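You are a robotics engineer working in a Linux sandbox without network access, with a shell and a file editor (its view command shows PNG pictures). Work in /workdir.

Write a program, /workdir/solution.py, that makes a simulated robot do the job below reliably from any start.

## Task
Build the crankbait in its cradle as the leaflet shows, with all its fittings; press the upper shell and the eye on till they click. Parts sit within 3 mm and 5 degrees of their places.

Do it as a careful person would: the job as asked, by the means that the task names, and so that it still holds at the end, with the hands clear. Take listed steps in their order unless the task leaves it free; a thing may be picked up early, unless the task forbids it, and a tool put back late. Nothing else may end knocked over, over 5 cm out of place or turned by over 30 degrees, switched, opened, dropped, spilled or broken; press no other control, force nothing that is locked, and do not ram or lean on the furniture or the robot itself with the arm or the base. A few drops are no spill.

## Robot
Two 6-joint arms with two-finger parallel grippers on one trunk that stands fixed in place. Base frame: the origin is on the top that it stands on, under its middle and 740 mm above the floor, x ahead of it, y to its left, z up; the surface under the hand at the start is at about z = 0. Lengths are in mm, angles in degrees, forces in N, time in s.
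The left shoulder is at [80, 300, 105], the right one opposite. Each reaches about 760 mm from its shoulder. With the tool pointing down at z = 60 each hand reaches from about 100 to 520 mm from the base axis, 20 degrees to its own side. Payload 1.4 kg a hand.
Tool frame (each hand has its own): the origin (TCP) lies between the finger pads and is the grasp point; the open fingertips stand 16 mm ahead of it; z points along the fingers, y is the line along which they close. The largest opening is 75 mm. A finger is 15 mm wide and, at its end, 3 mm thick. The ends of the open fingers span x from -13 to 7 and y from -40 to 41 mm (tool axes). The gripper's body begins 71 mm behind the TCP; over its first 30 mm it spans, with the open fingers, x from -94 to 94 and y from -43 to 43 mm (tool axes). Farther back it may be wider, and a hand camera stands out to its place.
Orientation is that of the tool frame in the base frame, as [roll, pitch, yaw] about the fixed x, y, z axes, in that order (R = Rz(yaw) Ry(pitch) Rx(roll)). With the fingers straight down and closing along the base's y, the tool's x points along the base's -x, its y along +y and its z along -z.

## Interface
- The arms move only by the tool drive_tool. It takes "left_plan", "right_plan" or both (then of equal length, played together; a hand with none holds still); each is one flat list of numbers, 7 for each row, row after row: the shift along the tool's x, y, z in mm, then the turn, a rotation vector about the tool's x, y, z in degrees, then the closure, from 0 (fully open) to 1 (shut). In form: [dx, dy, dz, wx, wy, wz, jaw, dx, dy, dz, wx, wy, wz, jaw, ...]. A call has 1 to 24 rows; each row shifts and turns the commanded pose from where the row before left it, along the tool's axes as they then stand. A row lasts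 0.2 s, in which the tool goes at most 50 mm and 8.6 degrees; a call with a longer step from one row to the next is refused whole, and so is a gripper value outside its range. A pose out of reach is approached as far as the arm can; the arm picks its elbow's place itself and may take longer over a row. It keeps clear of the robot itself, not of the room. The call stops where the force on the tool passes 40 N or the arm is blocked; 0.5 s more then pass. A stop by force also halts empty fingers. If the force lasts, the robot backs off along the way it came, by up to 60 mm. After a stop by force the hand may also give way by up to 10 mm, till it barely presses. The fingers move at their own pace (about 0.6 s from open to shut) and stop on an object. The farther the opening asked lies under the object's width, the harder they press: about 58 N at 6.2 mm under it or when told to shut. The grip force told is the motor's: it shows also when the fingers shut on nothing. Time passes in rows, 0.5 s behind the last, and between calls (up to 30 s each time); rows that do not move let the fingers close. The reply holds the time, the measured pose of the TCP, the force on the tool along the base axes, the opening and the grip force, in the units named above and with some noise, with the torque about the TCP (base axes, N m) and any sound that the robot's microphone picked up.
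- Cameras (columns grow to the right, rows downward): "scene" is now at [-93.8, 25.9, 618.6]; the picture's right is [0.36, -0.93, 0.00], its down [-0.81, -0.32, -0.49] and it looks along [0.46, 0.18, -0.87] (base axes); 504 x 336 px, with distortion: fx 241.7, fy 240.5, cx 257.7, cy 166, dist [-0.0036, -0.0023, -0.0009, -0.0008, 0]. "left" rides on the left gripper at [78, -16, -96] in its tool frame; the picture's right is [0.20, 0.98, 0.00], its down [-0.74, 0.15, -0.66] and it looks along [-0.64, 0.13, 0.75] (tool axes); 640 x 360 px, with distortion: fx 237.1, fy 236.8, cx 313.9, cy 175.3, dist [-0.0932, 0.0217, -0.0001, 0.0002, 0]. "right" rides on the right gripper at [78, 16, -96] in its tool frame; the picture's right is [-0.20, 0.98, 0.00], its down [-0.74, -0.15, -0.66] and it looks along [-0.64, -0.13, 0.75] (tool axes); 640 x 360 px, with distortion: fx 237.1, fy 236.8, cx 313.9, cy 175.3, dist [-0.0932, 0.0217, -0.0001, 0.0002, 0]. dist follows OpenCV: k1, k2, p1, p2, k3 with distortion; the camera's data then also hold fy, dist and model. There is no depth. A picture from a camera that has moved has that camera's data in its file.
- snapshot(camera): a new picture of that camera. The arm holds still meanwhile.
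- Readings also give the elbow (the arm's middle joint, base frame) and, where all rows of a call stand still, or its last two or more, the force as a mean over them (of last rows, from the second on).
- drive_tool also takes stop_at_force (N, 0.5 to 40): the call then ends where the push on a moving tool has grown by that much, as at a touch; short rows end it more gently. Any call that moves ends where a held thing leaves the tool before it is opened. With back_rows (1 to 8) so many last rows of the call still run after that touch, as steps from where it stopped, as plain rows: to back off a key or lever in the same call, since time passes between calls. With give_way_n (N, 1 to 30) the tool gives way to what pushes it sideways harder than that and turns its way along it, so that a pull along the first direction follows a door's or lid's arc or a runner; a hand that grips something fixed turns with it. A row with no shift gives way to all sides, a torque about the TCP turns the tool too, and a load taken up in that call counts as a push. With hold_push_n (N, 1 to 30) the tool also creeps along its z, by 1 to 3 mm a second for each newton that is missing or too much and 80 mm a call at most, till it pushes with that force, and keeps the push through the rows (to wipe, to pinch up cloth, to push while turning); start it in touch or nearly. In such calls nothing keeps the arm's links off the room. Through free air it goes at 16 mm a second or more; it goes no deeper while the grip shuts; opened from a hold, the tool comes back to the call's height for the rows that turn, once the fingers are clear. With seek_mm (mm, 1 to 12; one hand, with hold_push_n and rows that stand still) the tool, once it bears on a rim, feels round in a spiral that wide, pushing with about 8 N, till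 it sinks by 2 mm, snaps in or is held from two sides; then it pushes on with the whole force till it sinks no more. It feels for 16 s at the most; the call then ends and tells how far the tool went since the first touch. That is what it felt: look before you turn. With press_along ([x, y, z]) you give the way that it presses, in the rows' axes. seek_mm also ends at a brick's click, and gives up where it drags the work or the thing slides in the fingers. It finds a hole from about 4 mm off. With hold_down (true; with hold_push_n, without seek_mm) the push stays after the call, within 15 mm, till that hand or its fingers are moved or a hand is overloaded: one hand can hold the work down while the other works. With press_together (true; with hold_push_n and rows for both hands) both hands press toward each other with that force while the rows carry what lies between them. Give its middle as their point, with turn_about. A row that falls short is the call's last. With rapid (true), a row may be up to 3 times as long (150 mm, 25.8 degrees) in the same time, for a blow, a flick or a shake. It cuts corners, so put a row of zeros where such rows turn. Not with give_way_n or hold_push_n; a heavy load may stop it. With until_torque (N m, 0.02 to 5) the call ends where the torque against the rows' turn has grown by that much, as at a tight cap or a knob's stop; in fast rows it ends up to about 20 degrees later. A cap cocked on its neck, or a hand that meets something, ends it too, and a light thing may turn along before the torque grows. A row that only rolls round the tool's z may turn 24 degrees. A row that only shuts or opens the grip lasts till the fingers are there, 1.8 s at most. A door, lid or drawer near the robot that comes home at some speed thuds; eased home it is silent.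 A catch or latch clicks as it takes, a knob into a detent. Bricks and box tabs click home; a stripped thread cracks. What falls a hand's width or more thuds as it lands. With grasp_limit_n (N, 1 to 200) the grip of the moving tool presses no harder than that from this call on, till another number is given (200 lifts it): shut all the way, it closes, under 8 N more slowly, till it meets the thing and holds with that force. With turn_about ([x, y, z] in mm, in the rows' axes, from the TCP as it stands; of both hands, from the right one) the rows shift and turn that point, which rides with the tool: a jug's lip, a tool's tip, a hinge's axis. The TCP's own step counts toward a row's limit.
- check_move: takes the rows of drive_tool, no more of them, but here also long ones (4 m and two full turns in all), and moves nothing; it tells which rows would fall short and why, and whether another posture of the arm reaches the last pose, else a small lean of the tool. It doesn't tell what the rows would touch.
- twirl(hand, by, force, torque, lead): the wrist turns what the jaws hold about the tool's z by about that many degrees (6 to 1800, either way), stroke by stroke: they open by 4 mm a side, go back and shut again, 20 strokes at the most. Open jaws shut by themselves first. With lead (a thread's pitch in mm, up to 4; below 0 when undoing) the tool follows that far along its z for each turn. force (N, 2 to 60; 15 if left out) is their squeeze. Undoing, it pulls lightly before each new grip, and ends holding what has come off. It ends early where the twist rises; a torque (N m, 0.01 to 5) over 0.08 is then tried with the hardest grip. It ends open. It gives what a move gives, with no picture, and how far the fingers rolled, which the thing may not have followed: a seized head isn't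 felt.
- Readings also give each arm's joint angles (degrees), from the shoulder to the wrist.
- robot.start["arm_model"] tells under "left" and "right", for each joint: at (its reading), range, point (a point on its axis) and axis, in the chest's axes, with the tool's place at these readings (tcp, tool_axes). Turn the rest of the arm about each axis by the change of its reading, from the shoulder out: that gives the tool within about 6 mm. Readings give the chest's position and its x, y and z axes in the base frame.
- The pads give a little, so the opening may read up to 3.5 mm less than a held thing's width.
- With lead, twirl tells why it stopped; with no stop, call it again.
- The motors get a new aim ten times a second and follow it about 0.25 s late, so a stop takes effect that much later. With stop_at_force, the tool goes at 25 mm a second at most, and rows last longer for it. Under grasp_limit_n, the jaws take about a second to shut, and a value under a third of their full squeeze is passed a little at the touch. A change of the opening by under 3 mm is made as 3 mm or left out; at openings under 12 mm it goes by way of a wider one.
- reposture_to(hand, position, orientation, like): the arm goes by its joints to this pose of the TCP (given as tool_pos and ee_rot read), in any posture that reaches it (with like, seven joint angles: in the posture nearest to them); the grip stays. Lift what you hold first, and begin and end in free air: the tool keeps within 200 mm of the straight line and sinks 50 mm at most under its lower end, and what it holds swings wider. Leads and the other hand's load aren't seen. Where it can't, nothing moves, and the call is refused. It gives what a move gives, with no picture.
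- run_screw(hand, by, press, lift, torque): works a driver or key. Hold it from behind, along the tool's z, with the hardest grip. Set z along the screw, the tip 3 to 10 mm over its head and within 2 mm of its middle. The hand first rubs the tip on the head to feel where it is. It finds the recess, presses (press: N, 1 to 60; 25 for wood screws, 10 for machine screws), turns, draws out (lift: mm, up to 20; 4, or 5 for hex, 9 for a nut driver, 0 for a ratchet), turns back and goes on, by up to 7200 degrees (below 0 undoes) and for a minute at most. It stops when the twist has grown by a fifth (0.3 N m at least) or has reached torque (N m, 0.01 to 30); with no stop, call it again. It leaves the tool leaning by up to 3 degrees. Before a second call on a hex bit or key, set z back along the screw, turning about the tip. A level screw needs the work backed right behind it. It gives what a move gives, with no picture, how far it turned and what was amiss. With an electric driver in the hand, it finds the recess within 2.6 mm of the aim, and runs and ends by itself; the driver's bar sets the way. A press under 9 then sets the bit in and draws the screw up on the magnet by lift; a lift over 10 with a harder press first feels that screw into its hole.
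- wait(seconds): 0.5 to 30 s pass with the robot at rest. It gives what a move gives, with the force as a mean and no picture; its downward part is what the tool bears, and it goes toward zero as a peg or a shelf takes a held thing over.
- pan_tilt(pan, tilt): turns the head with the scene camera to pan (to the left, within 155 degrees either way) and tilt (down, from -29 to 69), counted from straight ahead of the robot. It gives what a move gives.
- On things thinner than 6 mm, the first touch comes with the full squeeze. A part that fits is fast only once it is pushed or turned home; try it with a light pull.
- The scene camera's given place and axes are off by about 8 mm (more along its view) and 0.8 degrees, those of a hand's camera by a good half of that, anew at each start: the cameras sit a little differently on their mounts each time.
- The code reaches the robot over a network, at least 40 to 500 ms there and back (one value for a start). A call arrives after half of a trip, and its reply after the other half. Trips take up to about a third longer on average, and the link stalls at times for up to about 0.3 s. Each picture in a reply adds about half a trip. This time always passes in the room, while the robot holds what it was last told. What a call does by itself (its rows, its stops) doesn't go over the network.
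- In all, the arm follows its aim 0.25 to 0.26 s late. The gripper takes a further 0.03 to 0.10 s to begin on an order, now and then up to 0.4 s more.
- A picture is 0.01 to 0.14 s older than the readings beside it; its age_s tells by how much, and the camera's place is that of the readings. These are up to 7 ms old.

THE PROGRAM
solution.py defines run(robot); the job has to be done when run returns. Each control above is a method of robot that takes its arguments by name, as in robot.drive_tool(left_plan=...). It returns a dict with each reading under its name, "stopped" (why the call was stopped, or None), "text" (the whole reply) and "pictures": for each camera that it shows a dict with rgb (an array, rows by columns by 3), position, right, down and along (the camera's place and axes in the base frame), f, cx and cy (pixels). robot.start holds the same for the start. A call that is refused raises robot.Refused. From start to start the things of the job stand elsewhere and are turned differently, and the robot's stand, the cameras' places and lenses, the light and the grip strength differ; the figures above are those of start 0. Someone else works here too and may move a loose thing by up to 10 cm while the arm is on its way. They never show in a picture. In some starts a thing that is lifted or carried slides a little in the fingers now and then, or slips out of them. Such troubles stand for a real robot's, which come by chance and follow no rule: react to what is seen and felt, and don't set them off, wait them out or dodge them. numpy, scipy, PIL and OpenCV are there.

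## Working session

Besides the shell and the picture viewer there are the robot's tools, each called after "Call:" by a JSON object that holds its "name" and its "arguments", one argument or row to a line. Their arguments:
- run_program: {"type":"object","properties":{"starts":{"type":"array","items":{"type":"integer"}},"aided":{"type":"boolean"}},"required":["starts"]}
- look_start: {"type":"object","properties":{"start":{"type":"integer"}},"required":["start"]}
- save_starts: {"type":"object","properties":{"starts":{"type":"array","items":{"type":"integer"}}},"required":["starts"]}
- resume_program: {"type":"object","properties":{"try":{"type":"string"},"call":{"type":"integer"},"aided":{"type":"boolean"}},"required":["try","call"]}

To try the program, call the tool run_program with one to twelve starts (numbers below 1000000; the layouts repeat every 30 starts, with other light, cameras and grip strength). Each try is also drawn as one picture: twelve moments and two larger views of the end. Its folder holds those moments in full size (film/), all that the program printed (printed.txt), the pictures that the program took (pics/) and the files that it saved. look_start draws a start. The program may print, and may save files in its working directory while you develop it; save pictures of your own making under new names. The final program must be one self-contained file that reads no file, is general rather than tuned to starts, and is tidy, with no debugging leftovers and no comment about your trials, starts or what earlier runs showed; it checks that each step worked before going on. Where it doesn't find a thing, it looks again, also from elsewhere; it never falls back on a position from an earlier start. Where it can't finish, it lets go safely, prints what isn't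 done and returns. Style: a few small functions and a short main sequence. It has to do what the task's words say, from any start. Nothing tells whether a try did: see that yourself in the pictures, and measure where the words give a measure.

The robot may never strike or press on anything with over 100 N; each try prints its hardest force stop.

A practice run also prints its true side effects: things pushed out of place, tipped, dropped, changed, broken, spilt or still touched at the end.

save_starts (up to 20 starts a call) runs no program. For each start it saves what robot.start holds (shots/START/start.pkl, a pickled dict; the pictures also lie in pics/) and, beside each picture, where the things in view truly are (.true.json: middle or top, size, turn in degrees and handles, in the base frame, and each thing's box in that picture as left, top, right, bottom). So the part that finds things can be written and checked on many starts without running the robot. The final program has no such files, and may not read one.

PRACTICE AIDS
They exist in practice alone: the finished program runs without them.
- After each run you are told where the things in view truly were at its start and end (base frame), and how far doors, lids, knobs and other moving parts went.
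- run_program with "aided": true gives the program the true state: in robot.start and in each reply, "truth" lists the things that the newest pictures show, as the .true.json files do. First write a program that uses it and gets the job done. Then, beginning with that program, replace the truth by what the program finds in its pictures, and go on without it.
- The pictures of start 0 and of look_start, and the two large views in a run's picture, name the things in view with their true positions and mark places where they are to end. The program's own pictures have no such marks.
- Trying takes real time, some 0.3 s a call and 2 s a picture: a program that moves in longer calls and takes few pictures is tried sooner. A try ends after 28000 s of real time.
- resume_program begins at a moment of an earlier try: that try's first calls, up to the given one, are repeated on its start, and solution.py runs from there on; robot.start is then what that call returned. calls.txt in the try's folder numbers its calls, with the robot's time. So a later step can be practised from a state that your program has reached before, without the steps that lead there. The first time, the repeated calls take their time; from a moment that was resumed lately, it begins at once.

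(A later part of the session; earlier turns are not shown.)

```bash
cd /workdir && cat src/i_find.py && cat t26.py
```

```text
# ---------------------------------------------------------------- finding the things

GRID = np.stack(np.mgrid[-150:750:2, -750:850:2], -1)
WORK = ((GRID > (30, -700)) & (GRID < (570, 690))).all(-1)
# How far a part may seem to be from its seat (sideways, in height, in tilt and in yaw), and the least score there.
LEEWAY = {LOWER: (2, 1.6, 3, 3, .5), WEIGHT: (2.5, 4, 20, 1, .8), RATTLE: (2.5, 4, 20, 1, .8),
          HANGER: (1.4, 1.6, 7, 5, .62), LIP: (2.4, 1.8, 4.5, 4.5, .5), FIN: (1.8, 1.3, 3, 4, .5),
          UPPER: (2.5, 3.8, 3, 3, .42), EYE: (3, 4.8, 28, 1, .45)}


def from_above(picture, colour=COLOURS[0]):
    """Where on the grid, at the boards' height, a picture shows a colour or anything at all."""
    if picture.above is None:
        hue, points = picture.hues().copy(), np.dstack([GRID, np.full(WORK.shape, 12)])
        for shape, T, _ in picture.screens[:2]:
            for solid in shape.solids:
                cv2.fillConvexPoly(hue, cv2.convexHull(picture.pixels(moved(T, solid)).astype(np.int32)), (np.nan,) * 2)
        hue[[0, -1]] = hue[:, [0, -1]] = np.nan
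        hue = np.nan_to_num(sample(hue, np.array([picture.pixels(row) for row in points])), nan=99)
        near = norm(points - picture.eye, axis=2) < 560
        picture.above = [np.packbits(near & within(hue, each), 1) for each in COLOURS]
    return np.unpackbits(picture.above[COLOURS.index(colour)], 1) > 0


def depth_in(mask):
    return 2 * np.minimum(cv2.distanceTransform(mask.astype(np.uint8), cv2.DIST_L2, 5), 1000)


def chart(bench):
    """Maps the clutter, once as it must be kept off and once with room to spare.

    All that is neither mat nor known rises steeply, and the leaflet leans back from its long foot.
    """
    shown, mat, wood = masks = np.zeros((3, *WORK.shape), bool)
    for picture in bench.pictures:
        masks |= [from_above(picture, colour) for colour in COLOURS[:3]]
    bench.explained = bench.explained | (grown(bench.solid()[::2, ::2], 6) > 0)
    odd = ~(mat | wood | bench.explained)
    heights = np.minimum(3 * depth_in(odd), np.where(shown, 130, 70))
    foot = (cv2.blur(np.float32(odd), (61, 3)) > .8) & (GRID[..., 0] > 410)
    leaflet = cv2.dilate(np.uint8(np.maximum.accumulate(foot)), np.ones((5, 81)))
    bench.boards = grown(depth_in(wood & ~mat), 1) > 3
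    shell_board = bench.boards & (grown(bench.solid([bench.board])[::2, ::2], 4) < 0)
    heights = np.maximum(heights, np.minimum(5.5 * np.cumsum(leaflet, 0), 380))
    bench.clutter = np.maximum([.8 * heights - 20, heights], np.where(shell_board, [[[10]], [[18]]], -1))
    bench.clutter = np.float32(bench.clutter).repeat(2, 1).repeat(2, 2)


def station(bench, part=None):
    """The zone that belongs to this job, or to a part of it; other work may lie farther along the table."""
    zone = WORK & (GRID[..., 1] > 80 - bench.arms[1].links.fence)
    if bench.cradle.known:
        zone &= GRID[..., 1] < bench.cradle.T[1, 3] + 540
    if part and part.small and not part.grip and bench.board.known:
        zone &= norm(GRID - bench.board.T[:2, 3], axis=2) < 320
    return zone


def sharp(picture):
    return from_above(picture) & (norm(GRID - picture.eye[:2], axis=2) < 270)


def survey(bench, zone, pictures=()):
    """Looks from above at every spot of a zone that the pictures lack, and gives the new ones as they come."""
    unseen = zone & ~np.any([sharp(picture) for picture in pictures], axis=0)
    for arm in sorted(bench.arms, key=lambda arm: arm.parked):
        while (gaps := depth_in(unseen) * (GRID[..., 1] * arm.links.points[0, 1] > -5000)).max() > 14:
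            point = GRID[np.unravel_index(gaps.argmax(), gaps.shape)]
            unseen &= norm(GRID - point, axis=2) > 40
            with contextlib.suppress(Trouble):
                picture = view(bench, np.r_[point, 0], 300, [arm])
                unseen &= ~sharp(picture)
                yield picture


def stencils(shape, yaw):
    """Two filters that average over a shape's outline from above, and over a band around it."""
    solids = [moved(turn(z=yaw), solid - shape.middle)[:, 1::-1] / 2 for solid in shape.solids + shape.supports]
    half = int(abs(np.vstack(solids)).max()) + 9
    inside = np.zeros((2 * half + 1,) * 2, np.float32)
    for solid in solids:
        cv2.fillConvexPoly(inside, cv2.convexHull((solid + half + .5).astype(np.int32)), 1)
    around = grown(inside, 8) - grown(inside, 4)
    return inside / inside.sum(), around / around.sum()


def clues(bench, thing, pictures):
    """Where the pictures show a patch of a thing's colour and size on bare ground: points and yaws, best first."""
    others = [part for part in bench.parts if part is not thing and thing.host and not (part.placed and part.shell)]
    area = np.s_[50:400, 10:760]
    allowed = ((station(bench, thing) if thing.host else WORK) & (grown(bench.solid(others)[::2, ::2], 2) < 0))[area]
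    cradle = (bench.solid([bench.cradle], thing)[::2, ::2][area] > 0) & (thing.shape.colour is not GREY)
    like, bare, total = np.zeros((3, *allowed.shape), np.float32)
    for picture in pictures:
        shown, mat, wood, patch = (from_above(picture, colour)[area] for colour in (*COLOURS[:3], thing.shape.colour))
        weight = shown / (((GRID[area] - picture.eye[:2]) ** 2 @ [1, 1]) / 200 ** 2 + 1) ** 2
        like += weight * patch
        bare += weight * ((mat | wood | cradle) & ~patch)
        total += weight
    like, bare = like / (total + .01), (bare + .005) / (total + .01)
    yaws = [0] if thing.round else range(0, 180, 15)
    answers = np.array([cv2.filter2D(like, -1, inside) * cv2.filter2D(bare, -1, around) ** (4 if thing.small else 2)
                        for yaw in yaws for inside, around in [stencils(thing.shape, yaw)]])
    top = cv2.GaussianBlur(answers.max(0), (0, 0), 1)
    peaks = np.argwhere((top > .03) & (top == cv2.dilate(top, np.ones((9 if thing.small else 41,) * 2))) & allowed)
    return [(np.r_[GRID[area][i, j], 12], yaws[answers[:, i, j].argmax()])
            for i, j in sorted(peaks, key=lambda k: -top[tuple(k)])]


def stances(thing, yaw, under):
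    """The ways in which a thing may lie at about a yaw on these heights, in one list for each side it may rest on."""
    uneven, on_shell = int(np.ptp(under) > 8), int(np.median(under) > 22)
    if thing.round:
        fallen = [turn(z=yaw) @ turn(y=90) for yaw in range(0, 180, 30)]
        leaning = [turn(z=yaw) @ turn(y=45) for yaw in range(0, 360, 45)]
        return [[at()], fallen] + [[turn(x=180)]] * (not thing.slug) + [leaning] * on_shell
    flat, askew = [(0, 0)], [(0, 0), (14, 0), (-14, 0), (0, 7), (0, -7)]
    sides = {LOWER: [askew], UPPER: [askew], LIP: [flat, [(90, 0)]], FIN: [askew if uneven else flat],
             HANGER: [flat, [(40, 0), (-40, 0)]][:1 + uneven]}.get(thing.shape, [flat])
    return [[turn(z=yaw + quarter + off) @ turn(*tilt) for quarter in range(0, 360, 90 if thing.shape is BOARD else 180)
             for off in (-6, 0, 6) for tilt in tilts] for tilts in sides]


def lying(thing, stance, floor, eye, point):
    """A thing's pose when it lies in a stance on the floor, behind a point as seen from an eye."""
    T = stance @ at(*-thing.shape.middle)
    rise = -moved(T, thing.shape.corners)[:, 2].min()
    for z in np.arange(40., -1, -2):
        middle = eye + (point - eye) * (z + rise - eye[2]) / (point[2] - eye[2])
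        if floor[cells(middle)] > z - 1.5:
            break
    return at(*middle) @ T


def match(bench, thing, pictures, point, yaw):
    """The fits of a thing about a point, in the two pictures that show it best, unless another part is known there."""
    floor = bench.floor(thing) if isinstance(thing, Part) else np.zeros(CELLS)
    outline = moved(at(*point, yaw), 1.2 * (thing.shape.corners - thing.shape.middle))
    pictures = sorted(pictures, key=lambda picture: -picture.shows(outline).mean() ** 3 / norm(point - picture.eye))
    sigmas, reach = ((8, 8, 6, 3, 3, 12), 14) if thing.small else ((15, 15, 10, 8, 8, 8), 16)
    guesses = [(picture, [lying(thing, stance, floor, picture.eye, point) for stance in side])
               for picture in pictures[:2] for side in stances(thing, yaw, floor[cells(outline)])]
    fits = [locate(picture, thing.shape, poses, sigmas, reach) for picture, poses in guesses]
    others = [other.middle for other in bench.parts if other.known and other.small and other is not thing]
    return [found for found in fits if found.score > thing.shape.sure
            and not (thing.small and any(norm(moved(found.T, thing.shape.middle) - other) < 9 for other in others))]


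def spot(bench, thing, pictures, tries=2):
    """The fits of a thing anywhere in the pictures."""
    return [found for clue in clues(bench, thing, pictures)[:tries] for found in match(bench, thing, pictures, *clue)]


def sightings(bench, part, picture):
    """The poses that a picture allows for a part: near the one it had or, if it is loose, elsewhere."""
    fits = [locate(picture, part.shape, [part.T], (5, 5, 5, 6, 6, 8), 16)]
    if best(fits).score < .9:
        fits += match(bench, part, [picture], part.middle, yaw_of(part.T))
        if best(fits).score < .62:
            fits += spot(bench, part, [picture])
    return [found for found in fits if found.score > max(part.shape.sure, best(fits).score - .25)]


def confirm(picture, part, first):
    """How well a picture from another side bears out a fit."""
    cov = 2 * first.cov + spread(.7, .7, .7, .5, .5, .5)
    found = locate(picture, part.shape, [first.T], cov, 20 if part.small else 12)
    change = unstep(inv(first.T) @ found.T)
    found.score = np.sqrt(found.score * first.score) - change @ np.linalg.solve(cov, change) / 500
    return found


def examine(bench, part):
    """Fixes a loose part's pose from two sides; false if it is not in sight there."""
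    eyes, fits, blank = [], [], 0
    while len(eyes) < 5 and blank < 2 + bool(fits):
        aim = part.middle
        picture = view(bench, aim, 150 if part.small else 210, shun=eyes[-2:])
        found = best(confirm(picture, part, first) for first in fits)
        if found.score > (.65 if part.slug or part.shape is HANGER else .5):
            part.put(found.T)
            return True
        eyes.append(picture.eye)
        new = sightings(bench, part, picture)
        fits, blank = [first for first in fits[-4:] if first.score > .55] + new, blank + (not new)
        if fits:
            part.put(best(fits).T)
        if norm(part.middle - aim) > 50:
            fits = []
    return False


def seated(bench, part):
    """Whether two or more slanting views together show a part in its seat."""
    eyes, views = [part.middle + UP], []
    while len(views) < 3 and len(eyes) < 6:
        picture = view(bench, part.middle, 150 if part.small else 210, shun=eyes)
        eyes.append(picture.eye)
        if not bench.oriented:
            check_cradle(bench, picture.arm)
            continue
        views.append((picture, part.shape))
        if len(views) > 1:
            found = fit(views, part.goal, spread(1.5, 1.5, 2, 4, 4, 3))
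            turned = inv(part.goal) @ found.T
            miss = moved(turned, part.shape.middle) - part.shape.middle
            off = [norm(miss[:2]), abs(miss[2]), tilt_of(turned), 0 if part.round else abs(yaw_of(turned))]
            if np.less(off, LEEWAY[part.whole][:4]).all() and found.score > LEEWAY[part.whole][4]:
                return True
    return False


def in_socket(picture, part):
    """Whether a close picture shows the eye in its socket, and not on the rim."""
    found = fit([(picture, EYE)], at(z=1) @ part.goal, spread(.7, .7, 1, 3, 3, 1))
    return found.score > .38 and norm((found.T - part.goal)[:2, 3]) < 3.3


def candidates(bench, part):
    """Poses in which to look for a part: the one it had, then those that a new survey shows."""
    if part.known:
        yield part.T
    part.forget()
    bench.pictures = []
    take_stock(bench)
    if part.on_board is not None and bench.board.known and not part.grip:
        yield bench.board.T @ part.on_board
    fits = [best(match(bench, part, bench.pictures, *clue)) for clue in clues(bench, part, bench.pictures)[:6]]
    yield from [found.T for found in sorted(fits, key=lambda found: -found.score)[:3] if found.score]


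def find(bench, part):
    """Makes sure where a part lies, and how."""
    for T in candidates(bench, part):
        part.put(T)
        if examine(bench, part):
            return chart(bench)
    for other in bench.parts:
        if other.whole is part.whole and other.anchor is None:
            other.forget()
    part.doubt()
    raise Trouble(f'the {part.name} is not to be found')


def level_off(bench, part):
    """If a part seems to rest flat on something, takes that to be exactly so."""
    T, middle, floor = part.T, part.middle, bench.floor(part)
    axis = T[:3, abs(T[2, :3]).argmax()]
    askew = np.degrees(np.cross(axis * np.sign(axis[2]), UP))
    T = at(*middle) @ turn(*askew) @ at(*-middle) @ T
    foot = moved(T, part.shape.corners)[:, 2].min()
    around = middle + level(circle(0, 0, 3 if part.whole is EYE else 12, 12), 0)
    under = np.r_[0, np.maximum(floor[cells(around)] - .3, 0).round()]
    rest = under[abs(under - foot).argmin()]
    even = norm(askew) < (9 if part.round or part.shape is LIP else 3)
    part.flat = False
    if even and abs(rest - foot) < (6 if part.slug or part.shell else 3.5):
        part.put(at(z=rest - foot) @ T)
        part.flat = not part.shell


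def landmark(bench, thing, pictures):
    """Looks for the cradle or the board in the pictures, and marks it if a closer look bears it out."""
    bare = .7 if bench.parts[0].anchor is thing else 1
    for clue in clues(bench, thing, pictures)[:2]:
        found = best(match(bench, thing, pictures, *clue))
        if found.score > .6 * bare:
            picture = view(bench, moved(found.T, thing.shape.middle), 250)
            found = best(spot(bench, thing, [picture]))
            if found.score > .75 * bare and (thing is bench.cradle
                                             or locate(picture, RINGS, [found.T], [1] * 6, 1).score > .6):
                bench.mark(thing, at(*found.T[:2, 3], 0, yaw_of(found.T)))
                bench.stage(picture, picture.arm)
                return bench.sight(picture.arm, picture, thing)
    return False


def find_cradle(bench):
    """Finds the cradle anew; the shells in it are then to be checked."""
    shells = [part for part in bench.parts if part.shell and part.placed]
    for part in shells:
        part.doubt()
        part.placed = part is not shells[-1]
    middle = WORK & (abs(GRID[..., 1]) < 200) & (abs(GRID[..., 0] - 330) < 80)
    for picture in itertools.chain(survey(bench, middle), survey(bench, station(bench))):
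        if landmark(bench, bench.cradle, [picture]):
            return
    raise Trouble('the cradle is not to be found')


def check_cradle(bench, arm):
    """Makes sure that the cradle stands where it stood."""
    view(bench, bench.cradle.middle, 250, [arm])
    if not bench.cradle.seen:
        if bench.surveyed:
            find_cradle(bench)
        raise Trouble('the cradle has been moved')


def take_stock(bench):
    """Looks over the whole table, and finds the board if it is not where it was."""
    pictures, going_on, board_seen = bench.pictures, bool(bench.pictures), False
    for _ in range(2):
        for picture in survey(bench, station(bench), pictures):
            pictures.append(picture)
            board_seen |= bench.board.seen
            if going_on:
                chart(bench)
        board_seen = board_seen or landmark(bench, bench.board, pictures)
        if board_seen:
            bench.arms[1].links.fence = max(FENCE, 330 - bench.board.T[1, 3])
    for picture in pictures:
        picture.camera, picture.above = picture.arm.pose(picture.q) @ picture.arm.mount, None
    chart(bench)


def learn_errors(bench):
    """Learns the arms' errors afresh from how the cradle shows; the first arm looks again in case it was moved."""
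    for arm in bench.arms:
        bench.errors.fade(arm.slots, 0, Errors.ARM)
    bench.board.forget()
    find_cradle(bench)
    first, second = sorted(bench.arms, key=lambda arm: arm.parked)
    bench.pictures = []
    for arm, distance in [(first, 300), (first, 170), (second, 300), (second, 220), (second, 170), (first, 220)]:
        with contextlib.suppress(Trouble):
            shun = [picture.eye for picture in bench.pictures[-1:]]
            bench.pictures.append(view(bench, bench.cradle.middle, distance, [arm], shun))
        if not bench.cradle.seen:
            check_cradle(bench, arm)
        chart(bench)


def get_bearings(bench):
    """Learns the arms' errors, then where everything lies."""
    bench.surveyed = False
    chart(bench)
    learn_errors(bench)
    take_stock(bench)
    for part in sorted(bench.parts, key=lambda part: (part.on_board is None, part.small)):
        if part.grip:
            continue
        if part.on_board is not None and bench.board.known:
            part.anchor, part.offset, part.flat = bench.board, part.on_board, True
        elif (found := best(spot(bench, part, bench.pictures, 3 if part.small else 1))).score:
            part.put(found.T)
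    chart(bench)
    bench.surveyed = True
from lv import *
np.set_printoptions(precision=1)
for d in sorted(glob.glob('runs/02[678]_start*')):
    try: L=load(d[5:])
    except Exception: continue
    last=None
    for i,e in enumerate(L):
        if e['tag']=='eye' and e['kind']=='look' and 'seated' in e['where']:
            f=[f for f in e['fits'] if f[0] and f[0][0]=='EYE']
            if f: last=(e['n'],(inv(f[-1][4])@f[-1][1])[:3,3],round(f[-1][2],2),f[-1][3])
        if e['tag']=='eye' and e['kind']=='note' and e['text'].startswith('seated'): print(d[7:],e['text'],last)
```

```bash
cd /workdir && cat src/j_skills.py && cat src/f_parts.py
```

```text
# ---------------------------------------------------------------- handling the parts

def calibrate(arm):
    """Finds from how the fingers show where a camera truly sits on its hand, and what colour the mat has in it."""
    views, T = [], inv(arm.mount)
    for opening in (75, 50, 25):
        arm.set_jaws(opening)
        picture = arm.snapshot()
        picture.camera = at()
        views.append((picture, fingers(arm.opening)))
    cov = upright(T, 4, 4, 8, .4, .4, .4)
    firsts = [locate(*views[-1], [at(z=z) @ T], cov, 20).T for z in range(-25, 26, 5)]
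    arm.mount = inv(best(fit(views, first, cov, (6, 4, 3, 2, 1.5), T) for first in firsts).T)
    hues = picture.hues()
    cast = np.median(sample(hues, picture.pixels(moved(inv(arm.mount), views[-1][1].inner))[None])[0], 0) - (.2, .11)
    for reach in (.08, .05):
        cast = np.median(np.vstack([hues[norm(hues - cast, axis=2) < reach], cast]), 0)
    arm.cast = cast


def refit(bench, arm, part, reach):
    """Fits a lying part anew from where the hand is."""
    sigmas = (reach / 4, reach / 4, *((.1, .1, .1) if part.flat else (3, 3, 3)), reach / 3)
    found = locate(bench.look(arm), part.shape, [part.T], sigmas, reach)
    if found.score < (.35 if part.slug else .45):
        raise Trouble(f'the {part.name} is not where it was')
    part.put(found.T, part.anchor)


def in_hand(offset, *sigmas):
    """A spread along the tool's axes and about the pads, told in the axes of what they hold."""
    J = np.array([unstep(inv(offset) @ PADS @ step(d) @ inv(PADS) @ offset) for d in .01 * np.eye(6)]).T / .01
    return J @ spread(*sigmas) @ J.T


def slip(part, offset):
    """How a part at an offset from the tool has moved between the pads since they closed."""
    return unstep(inv(PADS) @ offset @ part.grip.T @ PADS)


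def clamped(part, swing=0):
    """A part's pose in the tool frame as the pads allow it: slid along them or swung about them, and no more."""
    return PADS @ turn(y=swing) @ step(slip(part, part.offset) * [1, 0, 1, 0, 1, 0]) @ inv(PADS) @ inv(part.grip.T)


def track(bench, arm):
    """Sees how a part sits in the fingers. Round parts show little of that, so it takes more to move them."""
    part, picture = arm.load, bench.look(arm)
    twist = 1 if part.shape is LIP else 3
    cov = in_hand(part.offset, *((.7, .7, .1, .1, .1, 1) if part.round else (.3, .5, .3, 1, 3, twist)))
    found = fit([(picture, part.shape)], part.T, cov, (2.5, 2, 1.5), arm.T @ clamped(part))
    if found.score < .85:
        swung = [arm.T @ clamped(part, swing) for swing in range(-24, 25, 8)]
        slid = locate(picture, part.shape, swung, in_hand(part.offset, 2.5, .5, 2.5, 1, 6, twist), 10)
        gain = slid.score * min(1, slid.count / max(found.count, 1)) - found.score
        swing = norm(unstep(inv(part.T) @ slid.T)[3:])
        possible = swing < 13 if part.round else abs(slip(part, inv(arm.T) @ slid.T)[[3, 5]]).max() < 2.7 * twist
        if possible and gain > (.15 if part.round else .03) + swing / 100:
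            found = slid
    if found.score > (.62 if part.round else .5):
        part.put(found.T, arm)
    return picture


def release(bench, arm):
    """Stops pushing, lets a part settle between the loosened fingers, and lifts them clear."""
    part, arm.load, opening = arm.load, None, arm.opening
    arm.play([arm.q] * 2)
    if part:
        part.put(part.T)
        arm.set_jaws(opening + 4.5)
    arm.gape = opening + 2 * GAP
    rise(arm)


def rise(arm):
    for height in (HOVER, HOVER / 2, HOVER / 4):
        if arm.solve(at(z=height) @ arm.T)[1] > -1:
            return arm.move(at(z=height) @ arm.T, 8)


def gap_under(arm, T, heights):
    """How far a hand and what it holds would be over a height map in a pose."""
    return -sunk([heights], T[None], cloud(arm))[0][0]


def descend(arm, T, touch):
    """Goes down to a pose and makes up for how far the hand lags, or goes on till the fingertips touch the floor."""
    if touch:
        return arm.move(at(z=-4) @ T, 4)
    lag = 0
    for leeway in (.7, .7, 2, 2, 2):
        arm.move(at(z=-lag) @ T, 5)
        miss = arm.T[2, 3] - T[2, 3]
        if miss < leeway or lag > 6:
            break
        lag += min(miss, 1 + miss / 3)


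def poke(bench, point, lift):
    """The arm and the tool pose that best bring the shut fingertips to a point, as squarely as can be."""
    ways = np.array(list(itertools.product(range(0, 360, 15), range(-30, 41, 5))))
    tools, ground = np.array([pinch(*point, point[2], yaw, lean) for yaw, lean in ways]), bench.ground()
    costs = np.array([effort(arm, at(z=lift) @ tools, -2 * GAP, ground) + (ways[:, 1] + 3) ** 2 / 20 + arm.parked
                      for arm in bench.arms])
    a, k = np.unravel_index(costs.argmin(), costs.shape)
    if not np.isfinite(costs[a, k]):
        raise Trouble('no fingertip gets there')
    bench.arms[a].set_jaws(0, 30)
    return bench.arms[a], tools[k]


def rake(bench, part):
    """Shoves a part with the shut fingers over free ground, if it can toward the middle of the nearer arm's reach."""
    middle, floor, body = part.middle, bench.floor(part), grown(bench.solid([part]), 5)
    inward = (bench.arms[int(middle[1] < 0)].links.points[0] - middle) * (1, 1, 0)
    corners, options = moved(part.T, part.shape.corners), []
    higher = np.maximum(floor, bench.bumps) > corners[:, 2].min() + 7
    for yaw in range(-165, 181, 15):
        way = moved(turn(z=yaw), unit(inward * (norm(inward) - 260)))
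        behind = middle - np.arange(120)[:, None] * way
        start = behind[(body[cells(behind)] > 0).sum() + 8]
        swept = [start + level(circle(0, 0, 9), 0), corners + 20 * way, corners + 45 * way]
        options.append((sum(higher[cells(points)].mean() for points in swept) + abs(yaw) / 900, start, way))
    _, start, way = min(options, key=lambda option: option[0])
    arm, T = poke(bench, np.r_[start[:2], grown(floor, 8)[cells(start)] + 1], 0)
    travel(bench, arm, at(z=HOVER) @ T)
    arm.settle(at(z=20) @ T)
    descend(arm, T, part.small)
    T = at(*60 * way) @ T
    arm.move(at(z=max(9 * part.shell, 4 - gap_under(arm, T, floor))) @ T, 3)
    arm.move(at(*-6 * way) @ arm.T)
    rise(arm)


def close_in(bench, arm, part, hold):
    """Brings the open fingers down around a part, to a tool pose in its frame."""
    travel(bench, arm, at(z=HOVER) @ part.T @ hold)
    refit(bench, arm, part, 20)
    for _ in range(3):
        arm.settle(at(z=23 if part.shell else 18) @ part.T @ hold)
        refit(bench, arm, part, 8)
        if norm((part.T @ hold - arm.T)[:2, 3]) < 2.5:
            break
    descend(arm, part.T @ hold, not part.shell and gap_under(arm, part.T @ hold, bench.floor(part)) < 1.5)
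    if (arm.T - part.T @ hold)[2, 3] > (4 if part.shape is EYE else 6):
        for x, y, z in moved(arm.T, [(1, side * arm.opening / 2, 16) for side in (1, -1)]) if part.shell else ():
            heap(bench.bumps, prism(circle(x, y, 7), -1, z + 3))
        raise Trouble(f'the fingers did not get down to the {part.name}')


def pick(bench, part):
    """Takes a part up; false if it is held askew, so that it has to be set down again."""
    try:
        arm, grip, pose, _, _ = route(bench, part)
    except Trouble:
        if part.anchor is None and bench.solid([bench.cradle])[cells(part.middle)] < 0:
            rake(bench, part)
        raise
    hold = inv(part.T) @ pose @ grip.T
    arm.set_jaws(grip.width + 2 * GAP)
    close_in(bench, arm, part, hold)
    arm.set_jaws(0, 60 if part.hook else 45)
    if not .4 * grip.width < arm.opening or abs(arm.opening - grip.width + 1.5) > (7 if part.shell else 3):
        release(bench, arm)
        raise Trouble(f'the fingers missed the {part.name}')
    bench.look(arm)
    part.offset = step(unstep(inv(arm.T) @ part.T @ hold) * [1, 0, 1, 0, 1, 0]) @ inv(grip.T)
    part.anchor, part.grip, part.flat, part.clicks = arm, grip, False, bench.clicks
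    arm.load, arm.gripping = part, arm.opening
    height = part.middle[2]
    rise(arm)
    if part.middle[2] < height + 5:
        release(bench, arm)
        raise Trouble(f'the {part.name} does not come up')
    track(bench, arm)
    return not part.shell or np.allclose(hold, grip.T, atol=1e-3)


class Seat:
    """The place that a held part goes to, and the tool poses over it."""

    def __init__(self, part, T, host=None):
        self.part, self.host, self.offset = part, host, inv(host.T) @ T if host else T

    @property
    def T(self):
        return self.host.T @ self.offset if self.host else self.offset

    def over(self, z, entry=np.eye(4)):
        return at(z=z) @ self.T @ entry @ inv(self.part.offset)

    def miss(self):
        return (self.part.T - self.T)[:3, 3]


def watch(bench, arm):
    return bench.look(arm) if arm.load.round or arm.load.shape is HANGER else track(bench, arm)


def hover(bench, arm, T):
    """Takes a hand over the cradle, and looks where that is."""
    travel(bench, arm, T)
    (track if arm.load else Bench.look)(bench, arm)
    if not bench.oriented:
        check_cradle(bench, arm)
        travel(bench, arm, T)


def line_up(bench, arm, seat, *place, leeway=.7):
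    """Brings a held part to a place over its seat, till the camera shows it there."""
    for _ in range(4):
        arm.settle(seat.over(*place))
        watch(bench, arm)
        if norm(((seat.over(*place) - arm.T) @ seat.part.offset)[:2, 3]) < leeway:
            break


def hook_in(bench, arm, part, seat, attempt):
    """Dips one corner of a part into its recess, pushes it into the corner there, and levels it.

    A part that has not caught slides on past its seat under that push.
    """
    for share in (1, .7, .45):
        entry = step(unstep(part.hook.entry) * share)
        if arm.solve(seat.over(part.depth, entry))[1] > 1:
            break
    line_up(bench, arm, seat, part.depth + 3, entry, leeway=1.2)
    way, dip = np.sign(part.hook.slide), seat.over(part.depth - 3.8 - attempt, entry)
    push = 2.3 * seat.T[:3, :3] @ way - UP
    home = at(*seat.T[:3, :3] @ part.hook.slide * share) @ dip
    arm.bear(moved(part.offset, part.hook.corner), (dip, 0 * UP, 5), (home, push, 6), (home, push, 2),
             (seat.over(max(part.depth - 6, 0)), push, 5), (seat.over(0), push, 3), (seat.over(0), push - 2 * UP, 3))
    watch(bench, arm)
    miss = seat.T[:3, :3].T @ seat.miss() - .6 * way
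    return norm(miss[:2]) < part.hook.leeway and miss[2] < max(part.depth - 6, 3.8)


def work_in(bench, arm, part, seat):
    """Lowers a part into its seat with a wiggle. If it stands on the rim instead, that shows how deep it is held."""
    line_up(bench, arm, seat, part.depth + 4)
    arm.move(seat.over(part.depth - 1), 2)
    arm.wiggle(seat.over(max(part.depth - 5, part.rise - 1.5)))
    ray = unit(seat.T[:3, 3] - watch(bench, arm).eye)
    if part.shape is EYE:
        if seat.miss()[2] > part.depth - .4:
            arm.wiggle(seat.over(-2.5))
            watch(bench, arm)
        return norm(seat.miss()[:2]) < 1.8
    if seat.miss()[2] > part.depth - 1.6:
        part.put(at(*ray * np.clip(.7 * (part.depth - seat.miss()[2]) / ray[2], -2, 2)) @ part.T, arm)
        return False
    arm.wiggle(seat.over(part.rise - 1.5))
    watch(bench, arm)
    return seat.miss()[2] < part.depth - (3 if part.slug else 6 if part.spots else 4)


def insert(bench, arm, part, end):
    """Brings a held part over its seat and puts it in; false if it will not go.

    A slug may have swung in the fingers unseen, so it is also tried a little to either side.
    """
    place, across = inv(part.host.T) @ end, unit(np.cross((end @ inv(part.offset))[:3, 1], UP))
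    for attempt, aside in enumerate((0, .7, 2, -2) if part.slug else (0, .7, 0)):
        seat = Seat(part, at(*aside * across - part.rise * UP) @ part.host.T @ place, part.host)
        hover(bench, arm, seat.over(HOVER))
        went = hook_in(bench, arm, part, seat, attempt) if part.hook else work_in(bench, arm, part, seat)
        if went or bench.snapped(part):
            release(bench, arm)
            part.doubt()
            return True
        arm.play([arm.q] * 2)
        rise(arm)
    return False


def set_down(bench, arm, part, end):
    seat = Seat(part, end)
    travel(bench, arm, seat.over(HOVER / 2))
    track(bench, arm)
    arm.settle(seat.over(5))
    track(bench, arm)
    arm.move(seat.over(-4), 1.5)
    release(bench, arm)


def let_down(bench, arm):
    """Lowers what a hand holds on whatever lies beneath, and lets go."""
    drop = gap_under(arm, arm.T, np.maximum(bench.solid(), bench.floor(arm.load)))
    with contextlib.suppress(Trouble):
        arm.move(at(z=-drop - 3) @ arm.T, 5)
    release(bench, arm)


def carry(bench, part, aside=False):
    """Takes a held part to its seat, or to the mat where this grip won't do; false if it balks at its seat."""
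    try:
        arm, _, _, end, seat = route(bench, part, aside)
    except Trouble:
        let_down(bench, part.anchor)
        raise
    if seat:
        return insert(bench, arm, part, end)
    set_down(bench, arm, part, end)
    return True


def push_home(bench, arm, part, aim, tip):
    arm.settle(at(z=9) @ part.goal @ aim)
    bench.look(arm)
    touch = at(z=-1) @ part.goal @ aim
    for force in (18, 28, 34):
        arm.bear(tip, (touch, 0 * UP, 7), (touch, -force * UP, 10), (touch, -force * UP, 6))
        if bench.snapped(part):
            break


def press(bench, part, spot):
    """Pushes on a spot of a part with the shut fingers, their edge a little past it; true once the part has clicked."""
    point = moved(part.goal, [*spot, part.shape.corners[:, 2].max()])
    arm, T = poke(bench, point, 6)
    tip = moved(inv(T), point)
    aim = inv(part.goal) @ T @ at((tip[0] - PADS[0, 3]) / 2.8)
    hover(bench, arm, at(z=HOVER) @ part.goal @ aim)
    if part.shell or in_socket(bench.look(arm), part):
        push_home(bench, arm, part, aim, tip)
    arm.snags.append(arm.q)
    rise(arm)
    return bench.snapped(part)


# ---------------------------------------------------------------- the parts and the ways to hold them

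PAD, PADS = np.array([(7, -30), (7, 16), (-4.5, 16), (-47, -30)]), at(1, 0, 11)


class Grip:
    """A tool pose in a part's frame, and the part's width between the pads."""

    def __init__(self, T, width, cost=0.):
        self.T, self.width, self.cost = T, width, cost


def pinch(x, y, z, low, yaw, lean):
    """The tool pose with the pads on a point and the fingertips no lower than low."""
    corners = moved(hand(0, 0, 0, 0, lean), np.insert(PAD, 1, 0, axis=1))
    lowest = corners[:, 2].argmin()
    height = corners[:, 2] - corners[lowest, 2]
    near = np.interp(z - low, height[lowest::-1], corners[lowest::-1, 0])
    far = np.interp(z - low, height[lowest:], corners[lowest:, 0])
    return at(x, y, low, yaw) @ hand(-min((near + far) / 2, near + 8), 0, -corners[lowest, 2], 0, lean)


def pinches(width, yaws, *holds, rest=np.eye(4), leans=range(-30, 41, 10)):
    """Grips at every lean for each hold (x, y, z, low, cost) on a part that lies in some pose of rest."""
    return [Grip(inv(rest) @ pinch(*hold, yaw, lean), width, cost) for *hold, cost in holds for yaw in yaws
            for lean in leans]


def shell_grips(z, *depths):
    return [grip for x in (-15, -30, 0, -45, 18, 38, 58)
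            for grip in pinches(2 * half_width(x) + 1, (0, 180), *[(x, 0, z, low, cost + abs(x + 15) / 10)
                                                                   for low, cost in depths])]


def slug_grips(width):
    standing, lying = range(-65, 66, 5), (-110, -90, 90, 110)
    return [Grip(hand(0, 0, z, 0, lean) @ at(-1.25, 0, -13.5), width, cost)
            for z, leans, cost in [(15, standing, 0), (17.5, standing, 1), (14, lying, 4)] for lean in leans]


def hanger_grips():
    tipped = [Grip(hand(0, y, 1.25, yaw, lean) @ at(-1.25, 0, -13), 12.2, 6)
              for y in (-17.5, -20) for yaw in (90, -90) for lean in (-65, -50, -35, 35, 50, 65)]
    holds = [(0, y, 1.5, low, cost) for y, low, cost in [(-21.5, -2.5, 0), (-20, -2.5, 1), (-18.5, -2.5, 3)]]
    flush = [grip for lean in range(-30, 41, 10) for low in (-.6, .3)
             for grip in pinches(12.2, (90, -90), (0, -17.8, 1.5, low, 4 + low + abs(lean) / 5), leans=[lean])]
    return pinches(12.2, (90, -90), *holds) + flush + tipped


def fin_grips():
    return pinches(44, (0, 180), (52, 0, 1.5, -2.5, 0), (52, 0, 1.5, -.6, 2), (52, 0, 1.5, .3, 4))


def lip_grips():
    """By its faces or, when it has fallen over, by its ends: leaning far enough to stand it up, or just to move it."""
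    grips = pinches(2.8, (0, 180), (14, 0, 7, 2, 0), (29, 0, 4, -4, 1))
    for side in (1, -1):
        fallen = at(z=1.4) @ turn(x=90 * side)
        grips += pinches(48, [90 * side], (24, -1.5 * side, 1.4, .3, 20), rest=fallen, leans=(44, 47))
        grips += pinches(48, [90 * side], (24, 0, 1.4, .3, 20), rest=fallen, leans=(-20, 0, 20))
    return grips


def eye_grips():
    leans = -33, -20, 0, 20, 35, 45
    return (pinches(12, [0], (0, 0, 5.5, 2.8, 0), (0, 0, 6.5, 4.8, 5))
            + pinches(12, (0, 180), (0, 0, 6, 1.5, 5), rest=at(z=6) @ turn(y=90) @ at(z=-4.2), leans=leans)
            + pinches(12, [0], (0, 0, 4, .8, 5), rest=at(z=8) @ turn(x=180), leans=leans))


class Thing:
    """Something on the table. Its pose T, once known, may ride on an arm, a mark or another thing."""

    def __init__(self, name, shape):
        self.name, self.whole, self.host, self.anchor, self.offset, self.seen = name, shape, None, None, None, False
        self.slug, self.shell = shape in (WEIGHT, RATTLE), shape in (LOWER, UPPER)
        self.round, self.small = self.slug or shape is EYE, np.ptp(shape.corners[:, 0]) < 100

    @property
    def shape(self):
        return self.whole if self.held else self.whole.sunk if self.inserted else self.whole.loose

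    @property
    def known(self):
        return self.offset is not None and getattr(self.anchor, 'known', True)

    @property
    def held(self):
        return isinstance(self.anchor, Arm) or isinstance(self.anchor, Thing) and self.anchor.held

    @property
    def inserted(self):
        return self.host is not None and self.anchor is self.host

    @property
    def middle(self):
        return moved(self.T, self.shape.middle)

    @property
    def T(self):
        return self.offset if self.anchor is None else self.anchor.T @ self.offset

    def forget(self):
        self.anchor = self.offset = None

    def put(self, T, anchor=None):
        self.anchor, self.offset = anchor, T if anchor is None else inv(anchor.T) @ T


class Hook:
    """How a part is hooked in: the corner that dips first, its tilt, from where it slides home, and how near."""

    def __init__(self, corner, tilt, start, leeway):
        self.corner, self.slide, self.leeway = corner, -np.r_[start, 0], leeway
        self.entry = at(*start) @ at(*corner) @ turn(*tilt) @ inv(at(*corner))


class Part(Thing):
    """A thing that goes to a seat on its host; it starts to engage at a depth over that seat."""

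    def __init__(self, name, shape, host, seat, depth, grips, on_board=None, hook=None, spots=()):
        super().__init__(name, shape)
        self.host, self.seat, self.depth, self.grips = host, seat, depth, grips
        self.on_board, self.hook, self.spots = on_board, hook, spots
        self.foot, self.rise = shape.corners[:, 2].min(), 3 if self.slug else 2 if shape is EYE else 0
        self.placed = self.flat = self.balked = False
        self.grip, self.clicks, self.tries = None, 0, 0

    @property
    def goal(self):
        return self.host.T @ self.seat

    def doubt(self):
        """Takes the part to be in its seat, till a look has shown whether it is."""
        self.placed = False
        self.put(self.goal, self.host)

    def twins(self, T):
        """The poses that look the same as this one."""
        turns = [turn(z=yaw) for yaw in range(0, 360, 15)] if self.round else [at()]
        flips = [at(), at(z=20 * self.slug) @ turn(x=180)] if self.slug or self.shape is LIP else [at()]
        return np.array([T @ flip @ spin for flip in flips for spin in turns])


def leaflet(cradle):
    """The parts in the order in which they go in."""
    lower = Part('lower shell', LOWER, cradle, at(z=24), 8, shell_grips(-3, (-8.5, 0), (-5, 3)))
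    slugs = [Part(f'{name} {k % 2 + 1}', shape, lower, at(x, y, -10.5), 10.5, slug_grips(2 * radius - 1.2))
             for k, ((x, y, radius), (name, shape)) in
             enumerate(zip(POCKETS, 2 * [('weight', WEIGHT)] + 2 * [('rattle', RATTLE)]))]
    hangers = [Part(f'hanger {k + 1}', HANGER, lower, at(x, y, -3), 3, hanger_grips(), at(-66 + 50 * k, -52, 22.3),
                    Hook((8, 3, 0), (-11, 6), (-3, -2), 1.15)) for k, (x, y) in enumerate(RECESSES)]
    diving_lip = Part('lip', LIP, lower, SLIT @ at(1.2), 11, lip_grips(), at(-75, 6, 26),
                      Hook((0, 1.4, -10.8), (-11, -4), (3, -1.4), 3.5))
    tail_fin = Part('fin', FIN, lower, at(65, 0, -3), 3, fin_grips(), at(21, -60, 22),
                    Hook((0, 6.5, 0), (-6, -11), (2, -3), 2.3))
    upper = Part('upper shell', UPPER, lower, at(.6), 10, shell_grips(6, (1.8, 0), (4.5, 3)),
                 spots=[(0, 0), (-42, 4), (50, 0)])
    return [lower, *slugs, *hangers, diving_lip, tail_fin, upper,
            Part('eye', EYE, upper, at(*SOCKET, 10), 4, eye_grips(), at(45, 10, 18), spots=3 * [(0, 0)])]
```

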